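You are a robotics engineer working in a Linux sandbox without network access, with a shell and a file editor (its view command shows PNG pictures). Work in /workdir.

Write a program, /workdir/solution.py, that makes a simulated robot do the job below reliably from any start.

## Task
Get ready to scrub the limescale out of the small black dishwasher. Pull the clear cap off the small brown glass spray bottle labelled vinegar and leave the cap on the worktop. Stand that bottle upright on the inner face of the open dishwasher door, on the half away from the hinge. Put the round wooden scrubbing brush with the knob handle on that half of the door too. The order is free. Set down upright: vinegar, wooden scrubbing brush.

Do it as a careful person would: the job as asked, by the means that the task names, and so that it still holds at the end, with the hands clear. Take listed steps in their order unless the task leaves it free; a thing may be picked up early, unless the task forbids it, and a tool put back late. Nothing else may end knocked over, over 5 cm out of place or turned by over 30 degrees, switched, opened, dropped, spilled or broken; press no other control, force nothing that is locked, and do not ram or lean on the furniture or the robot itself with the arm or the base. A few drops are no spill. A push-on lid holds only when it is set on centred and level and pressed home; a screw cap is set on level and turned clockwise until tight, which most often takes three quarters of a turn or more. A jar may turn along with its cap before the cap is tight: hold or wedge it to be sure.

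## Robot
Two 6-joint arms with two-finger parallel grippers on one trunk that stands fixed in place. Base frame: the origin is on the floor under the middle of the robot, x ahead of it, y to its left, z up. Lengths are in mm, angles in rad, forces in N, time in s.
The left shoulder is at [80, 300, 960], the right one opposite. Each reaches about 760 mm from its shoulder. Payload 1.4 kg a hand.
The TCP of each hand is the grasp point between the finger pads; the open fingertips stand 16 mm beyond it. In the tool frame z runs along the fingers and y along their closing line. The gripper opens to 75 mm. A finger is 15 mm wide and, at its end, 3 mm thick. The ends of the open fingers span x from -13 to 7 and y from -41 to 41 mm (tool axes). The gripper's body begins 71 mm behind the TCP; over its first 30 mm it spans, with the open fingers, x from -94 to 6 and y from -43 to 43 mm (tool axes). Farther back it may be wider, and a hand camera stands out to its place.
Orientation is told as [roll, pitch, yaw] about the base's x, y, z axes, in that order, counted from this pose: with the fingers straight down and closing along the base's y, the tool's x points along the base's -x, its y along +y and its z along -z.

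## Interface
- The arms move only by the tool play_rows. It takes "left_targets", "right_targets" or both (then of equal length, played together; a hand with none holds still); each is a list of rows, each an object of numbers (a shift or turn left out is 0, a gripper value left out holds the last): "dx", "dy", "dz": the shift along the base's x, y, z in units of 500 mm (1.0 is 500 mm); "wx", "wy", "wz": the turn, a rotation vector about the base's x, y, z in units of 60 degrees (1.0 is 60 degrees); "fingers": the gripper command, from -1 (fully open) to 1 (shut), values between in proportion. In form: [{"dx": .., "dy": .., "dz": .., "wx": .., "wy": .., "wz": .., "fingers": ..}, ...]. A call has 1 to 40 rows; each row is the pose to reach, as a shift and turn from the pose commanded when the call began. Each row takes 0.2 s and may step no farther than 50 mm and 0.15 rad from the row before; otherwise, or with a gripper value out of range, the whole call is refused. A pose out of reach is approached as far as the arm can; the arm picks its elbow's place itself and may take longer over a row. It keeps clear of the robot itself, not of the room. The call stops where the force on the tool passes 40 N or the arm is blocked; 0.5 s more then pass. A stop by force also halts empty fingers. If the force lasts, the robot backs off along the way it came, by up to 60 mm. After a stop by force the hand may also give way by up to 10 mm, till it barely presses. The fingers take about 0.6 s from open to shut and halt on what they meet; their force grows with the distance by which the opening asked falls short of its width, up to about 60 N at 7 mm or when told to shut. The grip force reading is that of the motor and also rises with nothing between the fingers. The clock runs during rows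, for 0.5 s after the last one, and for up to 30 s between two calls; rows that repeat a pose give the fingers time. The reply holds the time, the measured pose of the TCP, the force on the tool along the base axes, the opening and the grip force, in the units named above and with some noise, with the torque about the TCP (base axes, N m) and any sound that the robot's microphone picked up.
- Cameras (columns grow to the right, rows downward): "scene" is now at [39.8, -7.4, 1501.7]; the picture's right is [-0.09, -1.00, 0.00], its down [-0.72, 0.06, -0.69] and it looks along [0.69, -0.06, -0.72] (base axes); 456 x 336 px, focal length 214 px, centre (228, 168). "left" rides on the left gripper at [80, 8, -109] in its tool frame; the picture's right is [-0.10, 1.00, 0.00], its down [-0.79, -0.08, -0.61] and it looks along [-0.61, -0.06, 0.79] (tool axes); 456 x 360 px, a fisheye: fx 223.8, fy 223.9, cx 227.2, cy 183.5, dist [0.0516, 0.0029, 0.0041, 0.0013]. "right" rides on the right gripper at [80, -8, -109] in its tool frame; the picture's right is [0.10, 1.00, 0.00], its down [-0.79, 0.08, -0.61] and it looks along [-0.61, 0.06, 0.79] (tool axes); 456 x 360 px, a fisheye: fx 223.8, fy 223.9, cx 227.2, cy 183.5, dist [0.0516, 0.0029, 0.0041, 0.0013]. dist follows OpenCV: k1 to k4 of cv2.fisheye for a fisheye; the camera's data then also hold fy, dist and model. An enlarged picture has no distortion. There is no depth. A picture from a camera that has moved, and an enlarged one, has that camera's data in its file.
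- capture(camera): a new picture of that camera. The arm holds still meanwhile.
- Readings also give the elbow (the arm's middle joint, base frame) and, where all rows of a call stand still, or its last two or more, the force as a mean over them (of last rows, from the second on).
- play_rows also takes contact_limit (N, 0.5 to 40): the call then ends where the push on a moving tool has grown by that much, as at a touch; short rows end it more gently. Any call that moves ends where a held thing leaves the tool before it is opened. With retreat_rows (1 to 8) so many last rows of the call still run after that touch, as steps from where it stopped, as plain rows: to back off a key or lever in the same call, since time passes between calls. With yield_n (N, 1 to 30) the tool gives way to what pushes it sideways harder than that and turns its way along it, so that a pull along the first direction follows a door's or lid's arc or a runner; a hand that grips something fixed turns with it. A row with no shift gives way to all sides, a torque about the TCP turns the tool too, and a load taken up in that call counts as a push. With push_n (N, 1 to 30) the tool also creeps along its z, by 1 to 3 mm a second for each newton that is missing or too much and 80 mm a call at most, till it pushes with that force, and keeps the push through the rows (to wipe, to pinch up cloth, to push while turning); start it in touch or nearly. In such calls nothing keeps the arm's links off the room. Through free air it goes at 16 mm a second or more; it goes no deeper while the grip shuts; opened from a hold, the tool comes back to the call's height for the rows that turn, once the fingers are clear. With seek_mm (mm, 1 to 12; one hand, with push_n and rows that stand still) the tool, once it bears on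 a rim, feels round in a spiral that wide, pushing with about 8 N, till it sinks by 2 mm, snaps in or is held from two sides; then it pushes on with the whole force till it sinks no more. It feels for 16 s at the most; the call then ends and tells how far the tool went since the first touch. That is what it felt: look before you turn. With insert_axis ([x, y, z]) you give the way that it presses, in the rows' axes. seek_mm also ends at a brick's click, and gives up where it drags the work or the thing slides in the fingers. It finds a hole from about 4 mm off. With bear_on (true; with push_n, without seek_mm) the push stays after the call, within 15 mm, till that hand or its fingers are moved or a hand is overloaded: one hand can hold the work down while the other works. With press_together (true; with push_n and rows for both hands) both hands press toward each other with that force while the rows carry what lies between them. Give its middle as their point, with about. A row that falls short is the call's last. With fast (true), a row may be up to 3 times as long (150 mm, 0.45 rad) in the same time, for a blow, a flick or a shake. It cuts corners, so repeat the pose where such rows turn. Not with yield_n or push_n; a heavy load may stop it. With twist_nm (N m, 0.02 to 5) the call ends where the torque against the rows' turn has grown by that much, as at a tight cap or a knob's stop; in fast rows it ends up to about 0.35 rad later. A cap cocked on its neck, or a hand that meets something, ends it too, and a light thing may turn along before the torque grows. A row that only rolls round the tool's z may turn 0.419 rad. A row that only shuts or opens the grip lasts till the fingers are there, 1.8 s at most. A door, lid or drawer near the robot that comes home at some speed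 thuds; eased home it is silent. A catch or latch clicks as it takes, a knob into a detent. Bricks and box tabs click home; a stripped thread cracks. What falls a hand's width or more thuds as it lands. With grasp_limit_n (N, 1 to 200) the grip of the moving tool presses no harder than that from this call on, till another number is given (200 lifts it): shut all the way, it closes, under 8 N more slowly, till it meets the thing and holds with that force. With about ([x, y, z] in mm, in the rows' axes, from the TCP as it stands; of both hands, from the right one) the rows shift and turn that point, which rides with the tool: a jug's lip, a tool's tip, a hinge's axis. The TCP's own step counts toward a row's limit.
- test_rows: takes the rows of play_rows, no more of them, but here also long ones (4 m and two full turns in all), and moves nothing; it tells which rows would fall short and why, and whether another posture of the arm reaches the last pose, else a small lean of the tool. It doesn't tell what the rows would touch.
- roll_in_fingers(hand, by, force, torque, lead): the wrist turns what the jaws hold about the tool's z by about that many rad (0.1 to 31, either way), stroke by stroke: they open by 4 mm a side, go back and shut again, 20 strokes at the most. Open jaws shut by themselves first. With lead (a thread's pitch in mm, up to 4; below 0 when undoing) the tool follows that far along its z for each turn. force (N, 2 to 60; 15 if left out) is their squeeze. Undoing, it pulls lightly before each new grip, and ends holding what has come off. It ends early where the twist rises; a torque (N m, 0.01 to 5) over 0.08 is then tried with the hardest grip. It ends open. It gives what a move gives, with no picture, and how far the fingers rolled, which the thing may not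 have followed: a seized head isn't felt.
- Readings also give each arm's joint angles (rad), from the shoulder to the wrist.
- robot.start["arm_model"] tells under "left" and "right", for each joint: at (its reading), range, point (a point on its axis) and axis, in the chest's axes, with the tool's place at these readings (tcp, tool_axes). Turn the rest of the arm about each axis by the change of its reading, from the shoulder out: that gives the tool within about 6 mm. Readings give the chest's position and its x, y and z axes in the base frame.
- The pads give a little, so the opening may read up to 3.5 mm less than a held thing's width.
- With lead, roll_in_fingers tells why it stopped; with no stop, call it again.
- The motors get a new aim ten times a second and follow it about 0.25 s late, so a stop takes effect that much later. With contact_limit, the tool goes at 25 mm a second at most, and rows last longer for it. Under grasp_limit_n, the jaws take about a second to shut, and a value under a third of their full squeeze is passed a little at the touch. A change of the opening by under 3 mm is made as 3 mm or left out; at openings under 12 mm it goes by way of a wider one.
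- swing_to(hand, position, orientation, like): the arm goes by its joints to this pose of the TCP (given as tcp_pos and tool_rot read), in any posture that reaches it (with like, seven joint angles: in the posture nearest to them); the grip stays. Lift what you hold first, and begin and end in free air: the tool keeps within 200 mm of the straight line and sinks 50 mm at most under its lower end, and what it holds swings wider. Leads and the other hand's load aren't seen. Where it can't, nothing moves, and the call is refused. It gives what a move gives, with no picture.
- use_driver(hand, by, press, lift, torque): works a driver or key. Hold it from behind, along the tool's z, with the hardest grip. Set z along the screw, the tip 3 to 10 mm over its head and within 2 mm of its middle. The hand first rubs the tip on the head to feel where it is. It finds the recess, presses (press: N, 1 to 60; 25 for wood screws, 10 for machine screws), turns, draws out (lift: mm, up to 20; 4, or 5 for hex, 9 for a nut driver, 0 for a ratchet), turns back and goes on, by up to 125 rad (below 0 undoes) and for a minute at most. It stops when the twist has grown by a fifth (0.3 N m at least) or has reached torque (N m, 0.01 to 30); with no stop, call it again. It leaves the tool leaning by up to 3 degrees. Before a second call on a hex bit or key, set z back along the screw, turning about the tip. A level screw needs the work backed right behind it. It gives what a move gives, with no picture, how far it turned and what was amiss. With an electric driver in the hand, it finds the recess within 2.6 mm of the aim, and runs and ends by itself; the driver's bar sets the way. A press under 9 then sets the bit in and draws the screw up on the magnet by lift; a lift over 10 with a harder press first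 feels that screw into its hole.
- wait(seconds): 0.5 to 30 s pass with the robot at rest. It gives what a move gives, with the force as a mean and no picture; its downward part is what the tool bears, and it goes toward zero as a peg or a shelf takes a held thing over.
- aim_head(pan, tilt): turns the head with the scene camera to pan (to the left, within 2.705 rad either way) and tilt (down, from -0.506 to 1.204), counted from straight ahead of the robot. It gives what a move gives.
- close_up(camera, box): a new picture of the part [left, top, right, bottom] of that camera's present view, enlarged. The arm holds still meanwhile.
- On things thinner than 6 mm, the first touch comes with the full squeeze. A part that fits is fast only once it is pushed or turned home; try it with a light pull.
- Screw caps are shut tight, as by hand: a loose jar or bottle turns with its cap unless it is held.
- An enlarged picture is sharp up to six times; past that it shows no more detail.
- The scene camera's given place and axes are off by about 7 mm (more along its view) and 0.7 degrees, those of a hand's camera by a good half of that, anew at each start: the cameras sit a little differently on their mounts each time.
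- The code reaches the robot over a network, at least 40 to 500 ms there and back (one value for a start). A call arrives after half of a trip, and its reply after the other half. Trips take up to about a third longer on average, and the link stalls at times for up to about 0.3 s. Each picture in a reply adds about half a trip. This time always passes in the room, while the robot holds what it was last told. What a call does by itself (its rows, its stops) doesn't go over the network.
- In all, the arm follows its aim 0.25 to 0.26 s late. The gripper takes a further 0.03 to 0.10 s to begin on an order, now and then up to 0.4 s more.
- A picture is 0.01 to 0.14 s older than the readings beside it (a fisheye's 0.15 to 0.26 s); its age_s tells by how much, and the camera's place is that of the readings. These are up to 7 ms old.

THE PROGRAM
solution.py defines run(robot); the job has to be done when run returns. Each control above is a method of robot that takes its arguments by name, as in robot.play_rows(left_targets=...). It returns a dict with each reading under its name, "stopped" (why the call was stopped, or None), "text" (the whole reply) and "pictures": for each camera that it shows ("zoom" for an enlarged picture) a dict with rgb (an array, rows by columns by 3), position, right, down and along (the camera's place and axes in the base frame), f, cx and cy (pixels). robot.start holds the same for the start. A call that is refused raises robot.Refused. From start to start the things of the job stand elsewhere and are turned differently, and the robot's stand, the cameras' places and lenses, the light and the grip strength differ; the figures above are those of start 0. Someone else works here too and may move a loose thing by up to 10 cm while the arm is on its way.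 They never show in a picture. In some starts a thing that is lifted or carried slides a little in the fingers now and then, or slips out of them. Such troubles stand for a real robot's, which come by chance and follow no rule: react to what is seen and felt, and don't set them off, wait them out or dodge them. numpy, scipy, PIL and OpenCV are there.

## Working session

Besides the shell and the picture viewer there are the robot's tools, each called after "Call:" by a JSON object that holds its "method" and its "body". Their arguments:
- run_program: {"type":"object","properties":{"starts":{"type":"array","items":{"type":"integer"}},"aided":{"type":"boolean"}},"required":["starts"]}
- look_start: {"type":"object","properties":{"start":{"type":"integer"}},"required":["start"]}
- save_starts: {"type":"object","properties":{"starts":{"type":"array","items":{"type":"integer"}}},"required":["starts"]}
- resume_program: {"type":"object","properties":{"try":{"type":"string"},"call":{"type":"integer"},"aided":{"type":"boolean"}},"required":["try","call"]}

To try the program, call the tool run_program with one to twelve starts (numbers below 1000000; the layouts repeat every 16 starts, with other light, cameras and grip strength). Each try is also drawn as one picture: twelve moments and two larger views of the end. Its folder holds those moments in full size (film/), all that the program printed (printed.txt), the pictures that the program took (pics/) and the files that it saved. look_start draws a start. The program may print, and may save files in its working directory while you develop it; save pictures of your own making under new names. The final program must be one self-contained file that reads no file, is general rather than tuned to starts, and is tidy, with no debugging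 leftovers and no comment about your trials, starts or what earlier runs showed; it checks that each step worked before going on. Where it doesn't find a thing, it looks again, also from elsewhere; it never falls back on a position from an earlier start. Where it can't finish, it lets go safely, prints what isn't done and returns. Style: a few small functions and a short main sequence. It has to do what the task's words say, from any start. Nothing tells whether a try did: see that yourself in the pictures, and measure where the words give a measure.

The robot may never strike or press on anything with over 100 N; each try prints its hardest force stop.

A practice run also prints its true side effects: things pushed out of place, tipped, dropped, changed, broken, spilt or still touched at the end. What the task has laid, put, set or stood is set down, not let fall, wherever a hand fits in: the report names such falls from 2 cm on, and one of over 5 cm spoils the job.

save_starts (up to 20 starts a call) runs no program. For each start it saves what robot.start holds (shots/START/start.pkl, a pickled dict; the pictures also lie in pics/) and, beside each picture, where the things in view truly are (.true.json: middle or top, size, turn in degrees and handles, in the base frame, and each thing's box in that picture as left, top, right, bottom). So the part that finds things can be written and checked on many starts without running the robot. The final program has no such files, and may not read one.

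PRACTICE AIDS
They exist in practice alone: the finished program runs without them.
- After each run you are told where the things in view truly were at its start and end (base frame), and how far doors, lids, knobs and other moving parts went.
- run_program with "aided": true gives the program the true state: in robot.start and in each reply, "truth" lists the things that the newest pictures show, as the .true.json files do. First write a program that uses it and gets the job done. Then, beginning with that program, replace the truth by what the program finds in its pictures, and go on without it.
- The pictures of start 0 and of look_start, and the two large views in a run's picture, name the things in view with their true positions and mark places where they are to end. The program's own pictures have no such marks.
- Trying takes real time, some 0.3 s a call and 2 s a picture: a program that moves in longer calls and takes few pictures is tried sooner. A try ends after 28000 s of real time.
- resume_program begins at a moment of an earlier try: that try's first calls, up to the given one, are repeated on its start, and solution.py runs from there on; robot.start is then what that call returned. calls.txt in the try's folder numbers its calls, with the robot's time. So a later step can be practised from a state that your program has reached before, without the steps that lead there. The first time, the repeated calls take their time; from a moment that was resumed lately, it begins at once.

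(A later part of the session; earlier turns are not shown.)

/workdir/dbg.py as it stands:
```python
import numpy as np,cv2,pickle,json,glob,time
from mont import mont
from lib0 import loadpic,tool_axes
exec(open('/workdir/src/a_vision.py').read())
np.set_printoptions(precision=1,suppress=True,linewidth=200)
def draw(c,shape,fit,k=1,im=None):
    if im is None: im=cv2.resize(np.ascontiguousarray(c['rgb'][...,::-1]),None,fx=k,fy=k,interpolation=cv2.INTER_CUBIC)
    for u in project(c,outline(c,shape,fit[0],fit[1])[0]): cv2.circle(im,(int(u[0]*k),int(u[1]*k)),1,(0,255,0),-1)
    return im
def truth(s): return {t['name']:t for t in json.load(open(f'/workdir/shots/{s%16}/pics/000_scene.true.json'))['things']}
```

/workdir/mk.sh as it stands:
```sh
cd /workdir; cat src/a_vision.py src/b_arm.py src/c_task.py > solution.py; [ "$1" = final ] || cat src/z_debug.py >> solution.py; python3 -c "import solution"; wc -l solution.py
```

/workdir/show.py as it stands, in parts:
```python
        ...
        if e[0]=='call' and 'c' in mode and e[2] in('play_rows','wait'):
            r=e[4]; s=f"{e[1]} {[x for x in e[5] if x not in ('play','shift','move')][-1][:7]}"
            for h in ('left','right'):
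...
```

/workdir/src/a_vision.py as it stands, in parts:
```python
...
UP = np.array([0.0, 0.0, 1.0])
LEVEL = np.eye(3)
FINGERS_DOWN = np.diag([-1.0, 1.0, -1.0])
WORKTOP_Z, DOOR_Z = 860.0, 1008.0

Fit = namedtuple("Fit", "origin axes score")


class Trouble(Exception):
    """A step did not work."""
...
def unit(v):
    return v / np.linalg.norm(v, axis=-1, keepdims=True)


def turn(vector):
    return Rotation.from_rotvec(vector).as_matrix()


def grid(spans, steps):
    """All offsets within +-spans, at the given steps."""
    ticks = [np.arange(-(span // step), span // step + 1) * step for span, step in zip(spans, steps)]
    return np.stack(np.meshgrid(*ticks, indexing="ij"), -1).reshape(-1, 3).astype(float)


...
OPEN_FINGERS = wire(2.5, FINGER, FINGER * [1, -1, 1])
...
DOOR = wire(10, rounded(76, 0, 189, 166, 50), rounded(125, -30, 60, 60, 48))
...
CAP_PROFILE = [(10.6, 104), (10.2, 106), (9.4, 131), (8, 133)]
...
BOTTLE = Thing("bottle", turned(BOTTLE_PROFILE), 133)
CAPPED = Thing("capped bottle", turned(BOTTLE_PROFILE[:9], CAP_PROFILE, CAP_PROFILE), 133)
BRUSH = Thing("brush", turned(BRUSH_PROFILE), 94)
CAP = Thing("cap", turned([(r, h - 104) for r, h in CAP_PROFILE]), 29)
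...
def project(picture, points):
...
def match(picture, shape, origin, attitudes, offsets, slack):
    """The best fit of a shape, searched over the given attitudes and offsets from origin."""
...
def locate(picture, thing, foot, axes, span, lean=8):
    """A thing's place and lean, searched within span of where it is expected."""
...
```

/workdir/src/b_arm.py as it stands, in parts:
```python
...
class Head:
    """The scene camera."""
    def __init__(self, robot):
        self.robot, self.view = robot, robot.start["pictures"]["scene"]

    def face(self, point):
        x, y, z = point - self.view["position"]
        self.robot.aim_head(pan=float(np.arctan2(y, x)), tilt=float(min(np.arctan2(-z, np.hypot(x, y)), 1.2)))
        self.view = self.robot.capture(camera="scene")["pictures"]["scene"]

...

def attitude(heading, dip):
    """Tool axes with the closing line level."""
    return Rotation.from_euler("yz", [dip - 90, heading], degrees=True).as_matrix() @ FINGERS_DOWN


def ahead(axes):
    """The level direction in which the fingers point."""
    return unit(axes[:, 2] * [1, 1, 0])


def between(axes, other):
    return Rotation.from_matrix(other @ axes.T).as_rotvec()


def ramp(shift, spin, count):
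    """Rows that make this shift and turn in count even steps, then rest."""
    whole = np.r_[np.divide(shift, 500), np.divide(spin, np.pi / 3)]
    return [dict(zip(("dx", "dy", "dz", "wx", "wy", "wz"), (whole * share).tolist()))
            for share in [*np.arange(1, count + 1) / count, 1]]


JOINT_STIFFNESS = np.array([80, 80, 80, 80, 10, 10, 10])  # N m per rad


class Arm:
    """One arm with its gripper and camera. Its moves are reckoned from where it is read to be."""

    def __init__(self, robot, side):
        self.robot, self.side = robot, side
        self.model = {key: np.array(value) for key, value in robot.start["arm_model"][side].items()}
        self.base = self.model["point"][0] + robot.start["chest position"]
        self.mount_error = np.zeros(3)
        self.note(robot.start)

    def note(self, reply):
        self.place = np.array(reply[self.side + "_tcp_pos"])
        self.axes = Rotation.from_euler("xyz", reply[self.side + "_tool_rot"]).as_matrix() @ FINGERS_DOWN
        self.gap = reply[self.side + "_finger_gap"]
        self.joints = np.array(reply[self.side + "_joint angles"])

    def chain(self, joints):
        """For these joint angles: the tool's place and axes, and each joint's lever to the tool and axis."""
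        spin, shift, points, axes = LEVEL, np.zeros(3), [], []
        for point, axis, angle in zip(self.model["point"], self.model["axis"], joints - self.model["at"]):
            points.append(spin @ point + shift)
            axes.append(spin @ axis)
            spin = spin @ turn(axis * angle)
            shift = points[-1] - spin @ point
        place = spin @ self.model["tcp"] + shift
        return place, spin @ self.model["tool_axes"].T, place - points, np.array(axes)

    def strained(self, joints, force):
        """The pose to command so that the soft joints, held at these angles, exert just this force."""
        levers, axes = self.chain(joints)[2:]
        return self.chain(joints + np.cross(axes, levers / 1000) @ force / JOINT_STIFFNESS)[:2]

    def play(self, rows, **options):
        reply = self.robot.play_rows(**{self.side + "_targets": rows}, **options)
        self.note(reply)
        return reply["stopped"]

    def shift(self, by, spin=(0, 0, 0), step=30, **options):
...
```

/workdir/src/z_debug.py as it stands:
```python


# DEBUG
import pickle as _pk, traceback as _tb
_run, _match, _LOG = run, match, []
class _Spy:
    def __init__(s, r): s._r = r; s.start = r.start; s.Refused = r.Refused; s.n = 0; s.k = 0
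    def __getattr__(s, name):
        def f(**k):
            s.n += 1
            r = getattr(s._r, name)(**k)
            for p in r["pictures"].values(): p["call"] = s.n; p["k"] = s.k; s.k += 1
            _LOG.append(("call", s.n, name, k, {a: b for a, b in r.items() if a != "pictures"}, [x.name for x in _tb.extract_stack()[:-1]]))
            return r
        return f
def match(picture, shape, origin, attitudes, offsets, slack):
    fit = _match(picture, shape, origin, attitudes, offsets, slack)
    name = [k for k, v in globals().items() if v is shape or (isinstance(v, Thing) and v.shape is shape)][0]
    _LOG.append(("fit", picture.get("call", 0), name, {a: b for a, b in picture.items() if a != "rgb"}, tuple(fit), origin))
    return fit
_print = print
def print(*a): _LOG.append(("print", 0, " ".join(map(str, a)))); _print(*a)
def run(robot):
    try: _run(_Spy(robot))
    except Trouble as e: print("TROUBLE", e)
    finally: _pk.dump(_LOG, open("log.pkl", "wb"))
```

```bash
cd /workdir && cp -r src src_008 && python3 - <<'E'
import re
s=open('src/b_arm.py').read()
s=s[:s.index('JOINT_STIFFNESS =')]+'''JOINT_STIFFNESS = np.array([80, 80, 80, 80, 10, 10, 10])  # N m per rad
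PARKED = {"left": (np.array([330, 520, 1150]), attitude(30, 35)),
          "right": (np.array([400, -480, 1130]), attitude(-28, 25))}

Load = namedtuple("Load", "thing foot axes")  # a held thing, in tool axes


class Arm:
    """One arm with its gripper and camera. Its moves are reckoned from where it is read to be."""

    def __init__(self, robot, side):
        self.robot, self.side = robot, side
        self.model = {key: np.array(value) for key, value in robot.start["arm_model"][side].items()}
        self.base = self.model["point"][0] + robot.start["chest position"]
        self.mount_error = np.zeros(3)
        self.load = None
        self.note(robot.start)

    def note(self, reply):
        self.place = np.array(reply[self.side + "_tcp_pos"])
        self.axes = Rotation.from_euler("xyz", reply[self.side + "_tool_rot"]).as_matrix() @ FINGERS_DOWN
        self.gap = reply[self.side + "_finger_gap"]
        self.joints = np.array(reply[self.side + "_joint angles"])

    def bearing(self, point):
        return np.degrees(np.arctan2(*(point - self.base)[1::-1]))

    def reaching(self, place, axes):
        """These tool axes, with the fingers raised as far as it takes to reach place."""
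        while axes[2, 2] < 0:
            wrist = place - axes @ [44, 0, 240] - self.base
            if np.hypot(np.hypot(*wrist[:2]) - 20, wrist[2] - 41) < 508:
                break
            axes = turn(-0.01 * axes[:, 1]) @ axes
        return axes

    def chain(self, joints):
        """For these joint angles: the tool's place and axes, and each joint's lever to the tool and axis."""
        spin, shift, points, axes = LEVEL, np.zeros(3), [], []
        for point, axis, angle in zip(self.model["point"], self.model["axis"], joints - self.model["at"]):
            points.append(spin @ point + shift)
            axes.append(spin @ axis)
            spin = spin @ turn(axis * angle)
            shift = points[-1] - spin @ point
        place = spin @ self.model["tcp"] + shift
        return place, spin @ self.model["tool_axes"].T, place - points, np.array(axes)

    def strained(self, joints, force):
        """The pose to command so that the soft joints, held at these angles, exert just this force."""
        levers, axes = self.chain(joints)[2:]
        return self.chain(joints + np.cross(axes, levers / 1000) @ force / JOINT_STIFFNESS)[:2]

    def play(self, rows, **options):
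        reply = self.robot.play_rows(**{self.side + "_targets": rows}, **options)
        self.note(reply)
        if self.load and self.gap < 8:
            thing, self.load = self.load.thing, None
            raise Trouble(f"the {thing.name} slipped out of the {self.side} hand")
        if reply["stopped"]:
            raise Trouble(f"the {self.side} arm {reply['stopped']}")

    def shift(self, by, spin=(0, 0, 0), step=30):
        self.play(ramp(by, spin, min(38, 1 + int(max(np.linalg.norm(by) / step, np.linalg.norm(spin) / 0.1)))))

    def move(self, place, axes, step=30):
        self.shift(place - self.place, between(self.axes, axes), step)

    def settle(self, place, axes, within=1.2):
        """Move, and make up for the joints' sag and friction; the last bit mostly by turning the wrist."""
        for _ in range(3):
            if np.linalg.norm(place - self.place) > 7 or np.linalg.norm(between(self.axes, axes)) > 0.05:
                self.move(place, axes, step=15)
        for _ in range(7):
            lever, miss = self.chain(self.joints)[2][4], place - self.place
            spin = np.cross(lever, miss) / (lever @ lever)
            if abs(miss @ unit(lever)) > within + 1:
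                self.shift(miss, spin)
            elif np.linalg.norm(np.cross(spin, lever)) > within:
                self.shift(np.cross(spin, lever), spin)

    def rise(self, height):
        if self.place[2] < height:
            place = np.r_[self.place[:2], height]
            self.move(place, self.reaching(place, self.axes), step=15)

    def park(self):
        self.rise(PARKED[self.side][0][2] - 30)
        self.move(*PARKED[self.side])

    def open(self, gap=75):
        self.load = None
        self.play([{"fingers": 1 - min(gap, 75) / 37.5}] * 2)

    def shut(self, force):
        self.play([{"fingers": 1}] * 3, grasp_limit_n=force)

    def release(self):
        """Open the fingers and draw them back."""
        self.open(self.gap + 30)
        self.shift(25 * UP - 70 * ahead(self.axes), step=15)

    def look(self):
        """A picture whose camera stands where it truly is relative to the fingers as read."""
        picture = self.robot.capture(camera=self.side)["pictures"][self.side]
        return dict(picture, position=picture["position"] - self.axes @ self.mount_error)

    def calibrate(self):
        """Measure the camera's mounting from the open fingers in its picture."""
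        self.open()
        fit = match(self.look(), OPEN_FINGERS, self.place, [self.axes], grid([15] * 3, [1.5] * 3),
                    [5, 5, 5, 0.005, 0.005, 0.005])
        if fit.score < CLEAR:
            raise Trouble(f"the {self.side} camera does not show its fingers")
        self.mount_error += (fit.origin - self.place) @ self.axes

    def held(self):
        """Where the held thing was last seen in the hand."""
        return Fit(self.place + self.axes @ self.load.foot, self.axes @ self.load.axes, 0)

    def hold(self, thing, fit):
        self.load = Load(thing, (fit.origin - self.place) @ self.axes, self.axes.T @ fit.axes)

    def check_load(self):
        """See whether the held thing has slid in the fingers."""
        fit = locate(self.look(), self.load.thing, *self.held()[:2], 20)
        if fit.score > FAINT:
            self.hold(self.load.thing, fit)

    def carry(self, foot, heading):
        """Bring the held thing's foot to a place, upright as far as the reach allows."""
        axes = turn(np.cross(self.held().axes[:, 2], UP)) @ self.axes
        axes = turn(UP * (np.radians(heading) - np.arctan2(axes[1, 2], axes[0, 2]))) @ axes
        axes = self.reaching(foot - axes @ self.load.foot, axes)
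        self.settle(foot - axes @ self.load.foot, axes, within=7)
'''
open('src/b_arm.py','w').write(s)
s=open('src/a_vision.py').read()
s=s.replace('''Fit = namedtuple("Fit", "origin axes score")
''','''Fit = namedtuple("Fit", "origin axes score")
CLEAR, FAINT = 0.52, 0.35  # the least scores of a thing in full view, and of one that a hand partly hides
''')
open('src/a_vision.py','w').write(s)
E
cat > src/c_task.py <<'E'


# ---------------------------------------------------------------- grasping, setting down, pulling

Grip = namedtuple("Grip", "height width dip opening force")
KNOB = Grip(76, 30, 17, 56, 40)
COLLAR = Grip(95, 22, 20, 50, 50)
BODY = Grip(45, 43, 12, 75, 60)
CAP_WALL = Grip(120, 20, 42, 42, 25)


def grasp(arm, thing, expected, grip, axes, standoffs, least):
    """Close in on a thing, looking anew at each standoff, and shut the fingers on it."""
    def aim(fit):
        return fit.origin + fit.axes[:, 2] * grip.height - 4 * axes[:, 2]

    arm.open(grip.opening)
    fit, span = expected, 40
    for back in [*standoffs, 0, 0, 0, 0]:
        arm.settle(aim(fit) - back * ahead(axes), axes, within=1.2 + back / 15)
        fit, span = locate(arm.look(), thing, fit.origin, expected.axes, span), 16
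        if fit.score < least:
            raise Trouble(f"the {arm.side} camera lost the {thing.name}")
        if np.linalg.norm(aim(fit) - arm.place) < 3.5:
            break
        axes = turn(ahead(axes) * -(axes[:, 1] @ fit.axes[:, 2])) @ axes
    arm.hold(thing, fit)
    arm.shut(grip.force)
    if abs(arm.gap - grip.width) > 4:
        arm.release()
        raise Trouble(f"the {arm.side} hand got a bad hold of the {thing.name}")


def touch_down(arm, level):
    """Lower the load in small steps till it stops sinking; tell whether that is at the given level."""
    heights = [arm.place[2]]
    while len(heights) < 6 or heights[-4] - heights[-1] > 3:
        if arm.held().origin[2] < level - 25:
            return False
        arm.shift(-4 * UP)
        heights.append(arm.place[2])
    arm.shift(8 * UP)
    return arm.held().origin[2] < level + 35


def set_down(arm, spot, heading, over):
    """Carry the load that far over a spot, lower it till it stands there, and take the hand away."""
    arm.rise(spot[2] + over + (arm.place - arm.held().origin)[2])
    for back in (0, 15, -15):
        place = spot - back * ahead(attitude(heading, 0))
        arm.carry(place + over * UP, heading)
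        arm.check_load()
        arm.carry(place + 40 * UP, heading)
        if touch_down(arm, spot[2]):
            arm.release()
            arm.park()
            return
    raise Trouble(f"the {arm.load.thing.name} found no footing")


def pull_apart(robot, left, right):
    """Draw the hands apart along the bottle's axis, harder by a newton at a time, till something gives."""
    pulls = [(arm, arm.joints, sign * arm.held().axes[:, 2]) for arm, sign in ((left, -1), (right, 1))]
    apart = right.place[2] - left.place[2]
    for force in range(36):
        rows = {}
        for arm, joints, way in pulls:
            (place, axes), (next_place, next_axes) = (arm.strained(joints, way * f) for f in (force, force + 1))
            rows[arm.side + "_targets"] = ramp(next_place - place, between(axes, next_axes), 1)
        reply = robot.play_rows(**rows)
        left.note(reply)
        right.note(reply)
        if reply["stopped"] or right.place[2] - left.place[2] > apart + 40:
            break
    return right.place[2] - left.place[2] > apart + 40 and right.gap > 15


def clear_heading(arm, foot, others):
    """The heading nearest to straight out at which the hand passes the other things."""
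    backs = np.arange(0, 241, 20)
    widths = np.minimum(32 + 0.4 * backs, 58) + 23

    def worth(heading):
        hand = foot - np.outer(backs, ahead(attitude(heading, 0)))
        room = min([25] + [(np.linalg.norm(hand - other, axis=1) - widths).min() for other in others])
        return room - 0.3 * abs(heading - arm.bearing(foot))

    return max(arm.bearing(foot) + np.arange(-40, 41, 5), key=worth)


# ---------------------------------------------------------------- the job

WORKTOP_VIEW = np.array([640.0, -220.0, WORKTOP_Z])  # the middle of what the right arm reaches of the worktop
DOOR_VIEW = np.array([600.0, 220.0, DOOR_Z])
MEETING = np.array([280.0, -40.0, 1040.0])  # in free air between the arms
DOOR_SPOTS = {BRUSH: [-12, -65, 0], BOTTLE: [-14, 55, 0]}


def standing(picture, things, middle, span):
    """The feet of those things that the picture shows upright on a level surface about middle."""
    offsets, slack = grid([span, span, 0], [3, 3, 1]), [10, 10, 0, 0, 0, 0]
    fits = {thing: match(picture, thing.shape, middle, [LEVEL], offsets, slack) for thing in things}
    return {thing: fit.origin for thing, fit in fits.items() if fit.score > CLEAR}


class Job:
    def __init__(self, robot):
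        self.robot, self.head = robot, Head(robot)
        self.left, self.right = Arm(robot, "left"), Arm(robot, "right")
        self.waiting, self.capped = [BRUSH, BOTTLE], True
        self.door = self.vacant = None

    def get_ready(self):
        """Raise the arms out of the head's view, and measure their cameras and the door."""
        for arm in (self.right, self.left):
            arm.move(np.array([240, arm.place[1], arm.place[2] + 20]), arm.axes)
            arm.rise(1030)
            arm.move(*PARKED[arm.side])
            arm.calibrate()
        for picture in self.views(self.left, DOOR_VIEW):
            self.door = match(picture, DOOR, DOOR_VIEW - [70, 0, 0], [LEVEL], grid([180, 200, 0], [4, 4, 1]),
                              [10, 10, 0, 0, 0, 0.03])
            if self.door.score > CLEAR:
                return
        raise Trouble("the open door is not to be seen")

    def views(self, arm, middle):
        """Pictures of a surface: by the head, then by the arm's camera from two sides."""
        yield self.head.look(middle + 40 * UP, 270)
        for side in (-20, 20):
            axes = attitude(arm.bearing(middle) + side, 60)
            arm.move(middle + 220 * UP - 220 * ahead(axes), axes)
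            picture = arm.look()
            arm.park()
            yield picture

    def search(self):
        """Where the things that are still to be moved stand on the worktop."""
        for picture in self.views(self.right, WORKTOP_VIEW):
            feet = standing(picture, self.waiting, WORKTOP_VIEW, 260)
            if feet:
                return feet
        raise Trouble("no " + " or ".join(thing.name for thing in self.waiting) + " is seen standing on the worktop")

    def pick_nearest(self):
        """Lift the nearer waiting thing with the right hand."""
        arm, feet = self.right, self.search()
        thing = min(feet, key=lambda thing: np.linalg.norm(feet[thing] - arm.base))
        foot, grip = feet.pop(thing), KNOB if thing is BRUSH else COLLAR
        heading = clear_heading(arm, foot, feet.values())
        axes = arm.reaching(foot + (grip.height + 20) * UP, attitude(heading, grip.dip))
        arm.move(foot + 235 * UP - 90 * ahead(axes), axes)
        if not standing(self.head.look(foot + 50 * UP, 270), [thing], foot, 15):
            raise Trouble(f"the {thing.name} is no longer where it stood")
        grasp(arm, thing, Fit(foot + 20 * UP, LEVEL, 0), grip, axes, (70, 30), CLEAR)
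        self.vacant = self.vacant or (foot, heading)
        arm.shift(70 * UP - 5 * ahead(axes), -0.08 * axes[:, 1], step=15)
        return thing

    def hand_over(self):
        """Pass the bottle from the right hand to the left."""
        self.right.rise(1120)
        self.right.carry(MEETING, 90)
        self.right.check_load()
        self.left.move(MEETING + [0, 160, 90], attitude(-80, BODY.dip))
        grasp(self.left, BOTTLE, self.right.held(), BODY, attitude(-90, BODY.dip), (70, 30), FAINT)
        self.right.release()

    def uncap(self):
        """Pull the cap off the bottle in the left hand and stand it on the worktop."""
        for force in (25, 35, 50):
            self.left.carry(MEETING, -90)
            grip = CAP_WALL._replace(force=force)
            grasp(self.right, CAPPED, self.left.held(), grip, attitude(90, grip.dip), (55, 25), FAINT)
            bottle = self.right.held()
            self.right.hold(CAP, bottle._replace(origin=bottle.origin + bottle.axes[:, 2] * CAP_PROFILE[0][1]))
            if pull_apart(self.robot, self.left, self.right):
                self.capped = False
                self.right.shift(20 * UP - 70 * ahead(self.right.axes))
                self.left.carry(MEETING, -90)
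                set_down(self.right, *self.vacant, 160)
                standing(self.head.look(self.vacant[0], 100), [CAP], self.vacant[0], 40)
                return
            self.right.release()
        raise Trouble("the cap does not come off")

    def stand_on_door(self, arm):
        thing = arm.load.thing
        spot = self.door.origin + self.door.axes @ DOOR_SPOTS[thing]
        if arm is self.left:
            set_down(arm, spot, 0, 150)
        else:
            set_down(arm, spot, arm.bearing(spot), 70)
        if not standing(self.head.look(spot + 50 * UP, 200), [thing], spot, 35):
            print("not seen on door", thing.name)
        self.waiting.remove(thing)


def run(robot):
    job = Job(robot)
    job.get_ready()
    for _ in range(5):
        if not job.waiting:
            break
        try:
            thing = job.pick_nearest()
        except Trouble as trouble:
            print(trouble)
            job.right.open(job.right.gap + 20)
            job.right.park()
            continue
        if thing is BRUSH:
            job.stand_on_door(job.right)
        else:
            job.hand_over()
            job.uncap()
            job.stand_on_door(job.left)
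    job.head.look(np.array([550, 0, 950]), 500)
E
python3 - <<'E'
s=open('/workdir/src/b_arm.py').read()
a=s.index('    def face(self'); b=s.index('def attitude')
s=s[:a]+'''    def look(self, point, radius):
        """Face a point and take a close-up of what lies within radius of it."""
        x, y, z = point - self.place
        self.robot.aim_head(pan=float(np.arctan2(y, x)), tilt=float(min(np.arctan2(-z, np.hypot(x, y)), 1.2)))
        view = self.robot.capture(camera="scene")["pictures"]["scene"]
        size = np.array(view["rgb"].shape[1::-1])
        half = size / size[1] * radius * view["f"] / np.linalg.norm(point - view["position"])
        middle = np.clip(project(view, point), half, size - half)
        box = [int(v) for v in np.r_[middle - half, middle + half]]
        return self.robot.close_up(camera="scene", box=box)["pictures"]["zoom"]


'''+s[b:]
s=s.replace('self.robot, self.view = robot, robot.start["pictures"]["scene"]','self.robot, self.place = robot, robot.start["pictures"]["scene"]["position"]')
open('/workdir/src/b_arm.py','w').write(s)
E
sh mk.sh
```

```text
621 solution.py
```

Call:
{"method": "run_program", "body": {"starts": [1,10,3], "aided": true}}

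```text
start 1: the program ran to its end; ended at 140 s after 89 calls; force stops 0; side effects: mister/cap on the floor; mister broken; mister was dropped, not set down; picture: runs/009_start1/film.png
truly, at the start (base frame, mm): vinegar mister middle [651.0, -243.0, 915.0], turned 86.0 degrees; open dishwasher door top [555.0, 251.0, 1008.0], turned 0.0 degrees; wooden scrubbing brush middle [600.0, -150.0, 907.0], turned 0.0 degrees; vinegar mister cap middle [651.0, -243.0, 978.0], turned 86.0 degrees; vinegar mister button middle [651.0, -243.0, 981.0], slid to -0.0 (shut 0.0, open 4.0); dishwasher door middle [631.0, 250.0, 987.0], turned to 89.0 degrees (shut 0.0, open 89.0)
truly, at the end (base frame, mm): vinegar mister middle [17301.0, 6980.0, -59953.0], turned 172.0 degrees; open dishwasher door top [555.0, 251.0, 1008.0], turned 0.0 degrees; wooden scrubbing brush middle [554.0, 185.0, 1055.0], turned 26.0 degrees
truly, parts that move: vinegar mister button slides from 0 (shut) to 4 (open) mm: -0 at the start, -0 to -0 on the way, -0 at the end; dishwasher door turns from 0 (shut) to 89 (open) degrees: 89 at the start, 89 to 89 on the way, 89 at the end; top kitchen unit drawer slides from 0 (shut) to 655 (open) mm: 0 at the start, 0 to 0 on the way, 0 at the end; start key slides from 0 (shut) to 2 (open) mm: -0 at the start, -0 to -0 on the way, -0 at the end; power key slides from 0 (shut) to 2 (open) mm: -0 at the start, -0 to -0 on the way, -0 at the end; second kitchen unit drawer slides from 0 (shut) to 655 (open) mm: 0 at the start, 0 to 0 on the way, 0 at the end; sign slider slides from 0 (shut) to 58 (open) mm: 0 at the start, 0 to 0 on the way, 0 at the end; tub light button slides from 0 (shut) to 2 (open) mm: -0 at the start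, -0 to -0 on the way, -0 at the end
TROUBLE the left arm stopped in row 3 (left hand): the arm was blocked (hand on the other arm); the commanded pose is now the measured one

start 10: the program ran to its end; ended at 112 s after 72 calls; force stops 0; side effects: mister tipped; pot brush tipped; mister on the floor; mister/cap on the floor; pot brush on the floor; pot brush was dropped, not set down; picture: runs/009_start10/film.png
truly, at the start (base frame, mm): vinegar mister middle [756.0, -61.0, 915.0], turned -134.0 degrees; open dishwasher door top [455.0, 301.0, 1008.0], turned 0.0 degrees; wooden scrubbing brush middle [500.0, -100.0, 907.0], turned 0.0 degrees; dishwasher door middle [531.0, 300.0, 987.0], turned to 89.0 degrees (shut 0.0, open 89.0); top kitchen unit drawer middle [723.0, -275.0, 733.0], slid to 0.0 (shut 0.0, open 655.0); spray arm middle [745.0, -420.0, 868.0], turned 84.0 degrees; second kitchen unit drawer middle [723.0, -275.0, 600.0], slid to 0.0 (shut 0.0, open 655.0); nail brush middle [815.0, -430.0, 877.0], turned 88.0 degrees; vinegar mister cap middle [756.0, -61.0, 978.0], turned -134.0 degrees; vinegar mister button middle [756.0, -61.0, 981.0], slid to -0.0 (shut 0.0, open 4.0)
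truly, at the end (base frame, mm): vinegar mister middle [297.0, -46.0, 21.0], turned 20.0 degrees; open dishwasher door top [455.0, 301.0, 1008.0], turned 0.0 degrees; dishwasher door middle [531.0, 300.0, 987.0], turned to 89.0 degrees (shut 0.0, open 89.0)
truly, parts that move: dishwasher door turns from 0 (shut) to 89 (open) degrees: 89 at the start, 89 to 89 on the way, 89 at the end; top kitchen unit drawer slides from 0 (shut) to 655 (open) mm: 0 at the start, 0 to 0 on the way, 0 at the end; second kitchen unit drawer slides from 0 (shut) to 655 (open) mm: 0 at the start, 0 to 0 on the way, 0 at the end; vinegar mister button slides from 0 (shut) to 4 (open) mm: -0 at the start, -0 to -0 on the way, -0 at the end; start key slides from 0 (shut) to 2 (open) mm: -0 at the start, -0 to -0 on the way, -0 at the end; power key slides from 0 (shut) to 2 (open) mm: -0 at the start, -0 to -0 on the way, -0 at the end; sign slider slides from 0 (shut) to 58 (open) mm: 0 at the start, 0 to 0 on the way, 0 at the end; water tank slides from 0 (shut) to 200 (open) mm: 0 at the start, 0 to 0 on the way, 0 at the end
the brush slipped out of the right hand
TROUBLE the bottle slipped out of the left hand

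start 3: the program ran to its end; ended at 105 s after 67 calls; force stops 0; side effects: mister broken; mister was dropped, not set down; picture: runs/009_start3/film.png
truly, at the start (base frame, mm): vinegar mister middle [657.0, -323.0, 915.0], turned 118.0 degrees; open dishwasher door top [605.0, 151.0, 1008.0], turned 0.0 degrees; wooden scrubbing brush middle [650.0, -250.0, 907.0], turned 0.0 degrees; vinegar mister cap middle [657.0, -323.0, 978.0], turned 118.0 degrees; vinegar mister button middle [657.0, -323.0, 981.0], slid to -0.0 (shut 0.0, open 4.0); dishwasher door middle [681.0, 150.0, 987.0], turned to 89.0 degrees (shut 0.0, open 89.0)
truly, at the end (base frame, mm): vinegar mister middle [17343.0, 6860.0, -59946.0], turned -161.0 degrees; open dishwasher door top [605.0, 151.0, 1008.0], turned 0.0 degrees; wooden scrubbing brush middle [725.0, -290.0, 907.0], turned 0.0 degrees
truly, parts that move: vinegar mister button slides from 0 (shut) to 4 (open) mm: -0 at the start, -0 to -0 on the way, -0 at the end; dishwasher door turns from 0 (shut) to 89 (open) degrees: 89 at the start, 89 to 89 on the way, 89 at the end; top kitchen unit drawer slides from 0 (shut) to 655 (open) mm: 0 at the start, 0 to 0 on the way, 0 at the end; start key slides from 0 (shut) to 2 (open) mm: -0 at the start, -0 to -0 on the way, -0 at the end; power key slides from 0 (shut) to 2 (open) mm: -0 at the start, -0 to -0 on the way, -0 at the end; second kitchen unit drawer slides from 0 (shut) to 655 (open) mm: 0 at the start, 0 to 0 on the way, 0 at the end
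the right camera lost the brush
TROUBLE the left arm stopped in row 3 (left hand): the arm was blocked (hand on the other arm); the commanded pose is now the measured one
```

```bash
cd /workdir && sed -i "s/('play','shift','move')/('play','shift','move','settle')/" show.py && python3 show.py 009_start10 cfp 18 80 | cut -c1-190
```

```text
  FIT 19 BRUSH head [ 503.5 -104.4  860. ] d [1.1 1.7 0. ] lean [0. 0.] 0.82 true [500.0, -100.0, 860.0] 0
20 open R d0,0,0 p421.1,-145.6,1092.8 r1.3,-72.5,21.9 F-1.1,-1.1,0.1 g56.1 
21 grasp R d14,10,-136 p436.0,-134.8,959.2 r-0.2,-73.4,24.1 F-0.2,0.0,3.2 g56.1 
  FIT 22 BRUSH hand [ 500.7 -100.6  867.7] d [ -1.7   5.6 -12.3] lean [-1.2  2.5] 0.78 true [500.0, -100.0, 860.0] 0
23 grasp R d32,24,-14 p463.9,-111.1,938.6 r-6.8,-72.2,30.3 F-3.2,-2.3,1.4 g56.1 
24 grasp R d4,1,6 p469.3,-110.1,945.9 r-9.9,-73.1,33.4 F-2.4,-2.3,-0.3 g56.1 
  FIT 25 BRUSH hand [ 501.5 -101.   867.6] d [ 0.8 -0.4 -0.1] lean [-1.1  2.3] 0.77 true [500.0, -100.0, 860.0] 0
26 grasp R d27,11,-1 p496.2,-98.5,948.2 r-10.6,-73.5,33.7 F-4.5,-2.1,0.7 g56.1 
27 grasp R d-1,-1,-3 p495.6,-100.3,945.3 r-10.0,-72.6,33.1 F-3.1,-0.8,0.9 g56.1 
  FIT 28 BRUSH hand [ 502.2 -103.3  866.8] d [ 0.7 -2.3 -0.7] lean [-1.1  2.3] 0.79 true [500.0, -100.0, 860.0] 0
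29 shut R d0,0,0 p495.1,-100.4,943.5 r-10.6,-72.0,33.5 F-2.6,-1.3,0.7 g30.0 
30 pick_ne R d-5,-2,70 p492.3,-102.4,1002.3 r-12.9,-75.3,35.7 F0.2,0.7,-0.3 g0.0 stopped in row 5 (right hand): the held thing left the tool; the commanded pose is now the measured one heard
   PRINT 30 the brush slipped out of the right hand
31 open R d0,0,0 p492.4,-102.6,1002.4 r-12.9,-75.3,35.7 F0.2,-0.3,-0.8 g20.1 
32 rise R d0,0,98 p493.2,-101.9,1092.5 r-12.5,-74.6,35.4 F0.1,-0.4,-2.2 g20.1 
33 park R d-93,-378,38 p398.9,-479.4,1137.4 r0.0,-66.0,-28.2 F-1.6,1.2,-2.3 g20.1 
  FIT 36 BRUSH head [798.4 -67.2 860. ] d [158.4 152.8   0. ] lean [0. 0.] 0.52 true [219.0, 381.0, -14.0] 98
  FIT 36 BOTTLE head [756.9 -65.9 860. ] d [116.9 154.1   0. ] lean [0. 0.] 0.86 true [756.0, -61.0, 860.0] 0
37 pick_ne R d273,385,-42 p670.7,-98.6,1101.7 r0.8,-76.1,17.4 F-2.2,-1.2,0.4 g20.1 
  FIT 40 BOTTLE head [762.8 -65.9 860. ] d [6. 0. 0.] lean [0. 0.] 0.88 true [756.0, -61.0, 860.0] 0
41 open R d0,0,0 p670.7,-98.4,1101.4 r0.8,-76.1,17.5 F-4.2,-1.9,-1.3 g50.2 
42 grasp R d16,9,-125 p688.8,-88.2,980.5 r-0.8,-75.9,19.4 F0.8,0.1,2.4 g50.2 
  FIT 43 BOTTLE hand [762.  -62.9 869.4] d [  5.1   3.  -10.6] lean [-2.4  2.2] 0.7 true [756.0, -61.0, 860.0] 0
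44 grasp R d37,19,-15 p724.4,-70.2,963.5 r-10.1,-75.4,28.7 F-7.7,-3.7,-1.1 g50.2 
  FIT 45 BOTTLE hand [761.2 -63.4 869.6] d [-0.8 -0.5  0.2] lean [-2.4  2.1] 0.75 true [756.0, -61.0, 860.0] 0
46 grasp R d29,9,2 p754.4,-60.4,966.8 r-10.8,-75.6,28.9 F8.6,2.1,1.4 g50.2 
47 grasp R d-1,-1,-2 p753.5,-60.7,964.0 r-10.8,-74.9,29.0 F-9.4,-4.1,0.0 g50.2 
48 grasp R d1,-0,1 p754.6,-60.6,965.2 r-11.5,-75.3,29.7 F2.3,-0.2,1.5 g50.2 
  FIT 49 BOTTLE hand [764.5 -64.3 869.7] d [ 3.2 -0.9  0.1] lean [-3.5  2.1] 0.64 true [756.0, -61.0, 860.0] 0
50 shut R d0,0,0 p754.8,-61.1,965.1 r-11.6,-75.3,29.7 F-0.7,-0.3,1.2 g21.8 
51 pick_ne R d-5,-2,70 p746.9,-63.7,982.5 r-10.8,-74.0,28.9 F6.2,0.7,-3.3 g21.8 
52 rise R d0,0,138 p749.1,-61.6,1142.3 r-123.1,-86.4,141.5 F-6.2,-2.8,-1.4 g21.8 
53 carry R d-471,17,-6 p283.7,-46.1,1148.9 r6.2,-75.5,82.2 F2.3,-0.5,-1.3 g21.4 
54 carry R d-5,2,-13 p274.0,-44.8,1139.5 r0.1,-73.7,90.7 F1.4,-0.1,-0.2 g21.4 
  FIT 55 BOTTLE hand [ 274.4  -44.2 1040.8] d [-1.3 -4.3 -2.7] lean [0.1 1.8] 0.64 true [270.0, -48.0, 1034.0] 6
56 hand_ov L d-52,-400,-20 p279.6,120.6,1131.2 r1.8,-77.9,-81.1 F0.0,1.8,1.7 g74.9 
57 open L d0,0,0 p279.6,120.6,1131.2 r1.7,-77.9,-81.1 F0.7,1.8,1.8 g74.9 
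58 grasp L d-5,-89,-45 p274.3,31.9,1087.9 r-0.8,-78.4,-90.0 F2.5,0.6,2.6 g74.9 
  FIT 59 BOTTLE hand [ 270.3  -66.3 1037.2] d [ -4.1 -22.1  -3.6] lean [3.6 7.5] 0.66 true [269.0, -48.0, 1033.0] 6
60 grasp L d-1,-58,-5 p272.2,-25.7,1076.5 r-18.8,-76.6,-71.7 F-1.6,2.2,-1.6 g74.9 
61 grasp L d2,-2,5 p275.0,-29.0,1083.5 r-17.5,-78.3,-72.4 F-0.4,1.4,-1.6 g74.9 
  FIT 62 BOTTLE hand [ 270.4  -62.3 1038.5] d [0.1 4.  1.3] lean [3.8 5.9] 0.75 true [269.0, -48.0, 1033.0] 6
63 grasp L d-2,-25,0 p271.8,-52.6,1082.4 r-16.9,-77.5,-73.7 F-2.5,2.9,-1.3 g74.9 
64 grasp L d1,-1,2 p274.3,-54.1,1085.1 r-15.4,-78.0,-74.7 F-2.2,1.2,-0.3 g74.9 
65 grasp L d-1,0,-1 p274.5,-54.0,1085.1 r-15.9,-77.9,-74.2 F-2.5,2.3,-1.1 g74.9 
66 grasp L d-1,0,-1 p274.2,-54.1,1085.1 r-16.0,-77.9,-74.2 F0.0,0.0,-0.2 g74.9 
67 grasp L d-1,0,-1 p272.7,-53.5,1083.6 r-17.3,-77.4,-73.3 F-2.2,1.6,-0.6 g74.9 
  FIT 68 BOTTLE hand [ 269.6  -60.2 1038.5] d [-0.8  2.1  0.1] lean [3.8 6.1] 0.75 true [269.0, -48.0, 1033.0] 6
69 shut L d0,0,0 p272.7,-53.5,1083.6 r-17.5,-77.3,-73.1 F-0.6,1.4,-0.0 g42.2 
70 open R d0,0,0 p274.4,-44.5,1138.9 r0.2,-73.6,90.7 F-0.2,-0.6,-1.8 g39.9  heardthud
71 release R d1,-70,25 p280.1,-82.0,1171.9 r-25.3,-76.3,122.4 F0.6,33.9,-5.7 g38.9 
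72 carry L d7,15,2 p287.8,-42.0,1086.6 r0.2,-72.0,-88.9 F0.3,0.2,-1.1 g0.0 stopped in row 3 (left hand): the held thing left the tool; the commanded pose is now the measured one
   PRINT 72 TROUBLE the bottle slipped out of the left hand
```

View /workdir/tmp/m.png

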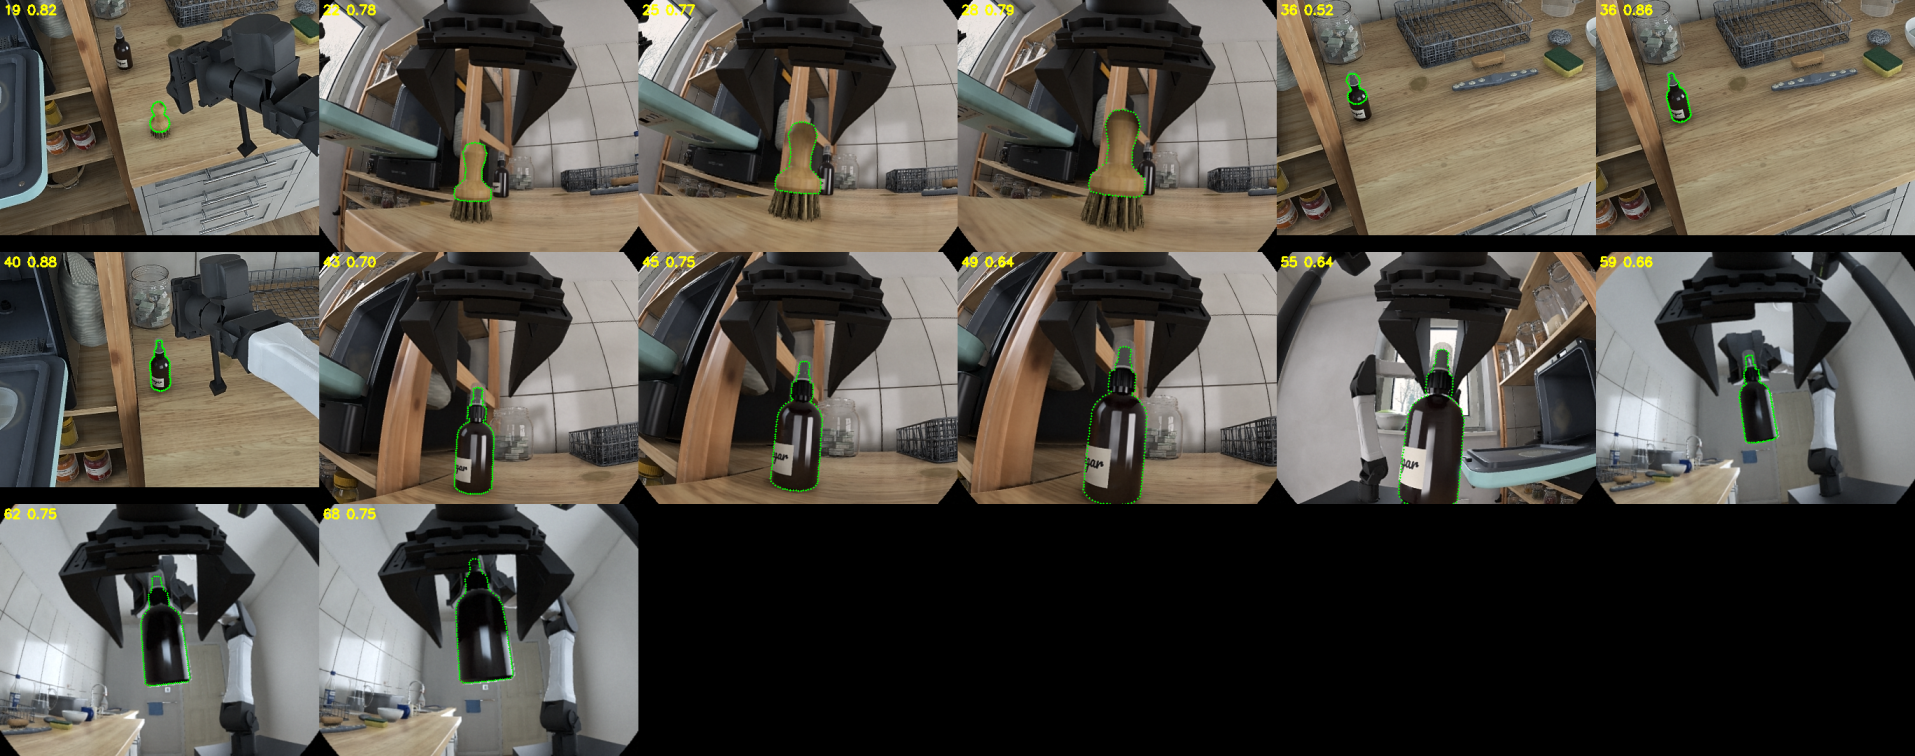

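```bash
cd /workdir && python3 - <<'E'
import pickle
L=pickle.load(open('runs/009_start10/log.pkl','rb'))
for e in L:
    if e[0]=='call' and 28<=e[1]<=35:
        r=e[4]; print(e[1],e[2],r.get('t'),r.get('heard'),r.get('right_grasp_force'),[(t['name'],t['centre'],t['tilt']) for t in r.get('truth',[]) if 'scrub' in t['name']])
E
ls runs/009_start10/film; python3 show.py 009_start1 cf 76 90 | cut -c1-170;  python3 show.py 009_start3 cfp 14 70 | grep -v "grasp" | cut -c1-170
```

```text
28 capture None None None [('wooden scrubbing brush', [500.0, -100.0, 907.0], 0)]
29 play_rows 38.0 None 33.3 [('wooden scrubbing brush', [500.0, -100.0, 907.0], 1)]
30 play_rows 40.5 thud 29.0 [('wooden scrubbing brush', [495.0, 165.0, 31.0], 94)]
31 play_rows 41.8 None 0.1 [('wooden scrubbing brush', [218.0, 439.0, 20.0], 98)]
32 play_rows 44.0 None 0.0 [('wooden scrubbing brush', [495.0, 343.0, 20.0], 98)]
33 play_rows 47.7 None 0.1 [('wooden scrubbing brush', [220.0, 376.0, 20.0], 98)]
34 aim_head 49.0 None 0.1 [('wooden scrubbing brush', [219.0, 381.0, 20.0], 98)]
35 capture None None None [('wooden scrubbing brush', [219.0, 381.0, 20.0], 98)]
00_0s.png
01_14s.png
02_19s.png
03_24s.png
04_31s.png
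05_44s.png
06_55s.png
07_62s.png
08_81s.png
09_87s.png
10_99s.png
11_112s.png
  FIT 76 BOTTLE hand [ 278.   -39.7 1045.6] d [-2.4 -1.7  1. ] lean [-0.1  0.7] 0.72 true [284.0, -47.0, 1032.0] 4
77 hand_ov L d-49,-399,-22 p282.0,121.9,1128.5 r-3.2,-77.9,-76.1 F-3.5,-1.5,-4.0 g75.1 
78 open L d0,0,0 p281.9,121.8,1128.5 r-3.2,-77.9,-76.2 F-1.3,-0.4,-1.5 g75.1 
79 grasp L d-4,-87,-37 p276.4,35.7,1095.8 r3.1,-78.6,-93.7 F0.5,1.0,1.6 g75.1 
  FIT 80 BOTTLE hand [ 272.3  -56.  1051.3] d [ -5.7 -16.4   5.7] lean [ 0.3 -0.3] 0.64 true [284.0, -47.0, 1032.0] 5
81 grasp L d-4,-58,1 p270.6,-21.9,1091.0 r-3.0,-77.4,-87.2 F-2.4,2.1,-0.4 g75.1 
82 grasp L d2,-2,5 p273.5,-24.1,1096.5 r-1.2,-78.4,-88.7 F-2.1,2.1,-1.4 g75.1 
  FIT 83 BOTTLE hand [ 271.1  -66.3 1053.7] d [ -1.2 -10.2   2.4] lean [0.2 7.4] 0.74 true [284.0, -47.0, 1032.0] 5
84 grasp L d-2,-32,3 p271.5,-55.7,1099.8 r-0.4,-78.4,-89.5 F-2.0,2.8,-2.3 g75.1 
  FIT 85 BOTTLE hand [ 269.6  -64.4 1053.3] d [-1.5  1.9 -0.4] lean [0.4 8.6] 0.72 true [284.0, -47.0, 1032.0] 5
86 shut L d0,0,0 p271.5,-56.2,1100.9 r-0.8,-78.5,-89.3 F-2.7,3.2,-0.8 g42.1 
87 open R d0,0,0 p278.8,-41.8,1143.0 r-1.7,-65.5,92.4 F2.1,0.2,-0.1 g37.6  heardcrash, thud
88 release R d1,-70,25 p282.2,-78.4,1181.1 r-19.1,-70.8,116.1 F-2.4,26.6,-8.5 g37.1 
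89 carry L d10,18,-14 p287.8,-82.5,1148.5 r48.5,-77.3,-136.0 F0.0,-2.0,0.7 g43.9 stopped in row 3 (left hand): the arm was blocked (hand on the other arm); the commanded 
   PRINT 89 TROUBLE the left arm stopped in row 3 (left hand): the arm was blocked (hand on the other arm); the commanded pose is now the measured one
  FIT 16 BRUSH head [ 630.3 -245.4  860. ] d [ -9.7 -25.4   0. ] lean [0. 0.] 0.81 true [650.0, -250.0, 860.0] 0
  FIT 16 BOTTLE head [ 636.7 -316.7  860. ] d [ -3.3 -96.7   0. ] lean [0. 0.] 0.89 true [657.0, -323.0, 860.0] 0
17 pick_ne R d144,249,-37 p537.5,-230.7,1090.3 r0.4,-72.6,-10.1 F-2.8,-1.0,-0.8 g75.0 
  FIT 20 BRUSH head [ 631.4 -245.6  860. ] d [ 1.1 -0.1  0. ] lean [0. 0.] 0.56 true [650.0, -250.0, 860.0] 0
21 open R d0,0,0 p537.8,-231.1,1090.9 r0.7,-72.7,-10.4 F-3.2,-1.5,-1.1 g56.0 
  FIT 24 BRUSH hand [ 652.5 -277.1  868.2] d [ 22.2 -31.7 -11.8] lean [-1.  -0.5] 0.54 true [725.0, -290.0, 860.0] 0
  FIT 26 BRUSH hand [ 657.1 -286.2  862.4] d [ 4.6 -9.  -5.7] lean [ 1.6 -1.4] 0.46 true [725.0, -290.0, 860.0] 0
   PRINT 26 the right camera lost the brush
27 open R d0,0,0 p615.8,-271.1,943.7 r1.3,-73.1,-10.8 F-5.1,-0.2,0.7 g75.0 
28 rise R d0,0,156 p616.5,-274.3,1085.2 r0.1,-71.9,-9.8 F0.5,1.1,-2.1 g75.0 
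29 park R d-216,-206,45 p403.6,-479.1,1138.8 r0.8,-65.8,-28.2 F3.5,-2.2,2.5 g75.0 
  FIT 32 BRUSH head [ 702.9 -285.1  860. ] d [ 62.9 -65.1   0. ] lean [0. 0.] 0.73 true [725.0, -290.0, 860.0] 0
  FIT 32 BOTTLE head [ 637.  -316.7  860. ] d [ -3.  -96.7   0. ] lean [0. 0.] 0.88 true [657.0, -323.0, 860.0] 0
33 pick_ne R d143,165,-44 p542.2,-314.9,1091.7 r-0.3,-69.4,-2.2 F-5.7,0.6,-2.3 g75.0 
  FIT 36 BOTTLE head [ 637.5 -316.9  860. ] d [ 0.5 -0.2  0. ] lean [0. 0.] 0.7 true [657.0, -323.0, 860.0] 0
37 open R d0,0,0 p542.2,-314.6,1092.0 r-0.3,-69.4,-2.2 F-2.9,-0.6,-1.2 g50.0 
  FIT 40 BOTTLE hand [ 666.6 -325.3  881.1] d [29.6 -8.6  1.1] lean [-3.4 -0.4] 0.72 true [657.0, -323.0, 860.0] 0
  FIT 42 BOTTLE hand [ 665.8 -325.1  877.4] d [-0.8  0.2 -3.7] lean [-6.3 -0.3] 0.82 true [657.0, -323.0, 860.0] 0
  FIT 45 BOTTLE hand [ 664.7 -322.9  876.2] d [-1.1  2.2 -1.2] lean [-6.3 -0.2] 0.85 true [657.0, -323.0, 860.0] 0
46 shut R d0,0,0 p651.0,-326.3,973.2 r0.7,-70.3,-2.1 F-1.7,0.3,0.8 g21.8 
47 pick_ne R d-5,0,70 p641.9,-324.7,1009.3 r1.1,-69.9,-2.4 F0.4,-0.1,-4.3 g21.8 
48 rise R d0,0,111 p643.1,-325.8,1128.0 r1.1,-71.1,-2.5 F-9.6,0.6,-7.6 g21.8 
49 carry R d-360,283,10 p289.0,-47.0,1151.0 r3.3,-65.4,85.5 F-2.2,-0.9,-4.6 g21.7 
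50 carry R d-6,4,-13 p282.2,-40.6,1138.8 r1.4,-64.4,89.7 F1.5,0.7,0.1 g21.7 
  FIT 51 BOTTLE hand [ 278.7  -35.9 1040.8] d [ 0.8  1.1 -0.2] lean [ 2.  -0.8] 0.75 true [284.0, -47.0, 1029.0] 6
52 hand_ov L d-50,-396,-23 p280.2,125.6,1127.8 r-2.3,-77.3,-77.2 F-0.6,-0.5,-1.7 g75.0 
53 open L d0,0,0 p280.2,125.6,1127.8 r-2.2,-77.3,-77.3 F-1.2,-0.7,-1.6 g75.0 
  FIT 55 BOTTLE hand [ 261.9  -50.5 1057.9] d [-16.8 -14.6  17.2] lean [ 5.1 -0.3] 0.62 true [283.0, -47.0, 1029.0] 6
  FIT 58 BOTTLE hand [ 260.9  -50.  1054.4] d [-1.   0.5 -3.6] lean [6.3 1.4] 0.62 true [283.0, -47.0, 1029.0] 6
  FIT 63 BOTTLE hand [ 260.6  -50.3 1053.4] d [-0.3 -0.2 -1. ] lean [6.7 3.6] 0.69 true [283.0, -47.0, 1029.0] 6
64 shut L d0,0,0 p267.3,-45.5,1100.4 r-28.6,-76.6,-62.1 F-1.4,1.8,0.2 g42.5 
65 open R d0,0,0 p281.0,-40.1,1138.6 r1.5,-64.4,89.8 F1.3,-0.7,-1.1 g38.9  heardcrash, thud, thud, thud, thud
66 release R d2,-70,25 p286.5,-77.2,1175.1 r-13.0,-70.0,110.3 F-3.3,27.9,-8.0 g38.2 
67 carry L d12,7,-13 p287.4,-72.4,1146.6 r38.2,-82.7,-124.8 F-0.5,-2.1,1.1 g43.7 stopped in row 3 (left hand): the arm was blocked (hand on the other arm); the commanded 
   PRINT 67 TROUBLE the left arm stopped in row 3 (left hand): the arm was blocked (hand on the other arm); the commanded pose is now the measured one
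```

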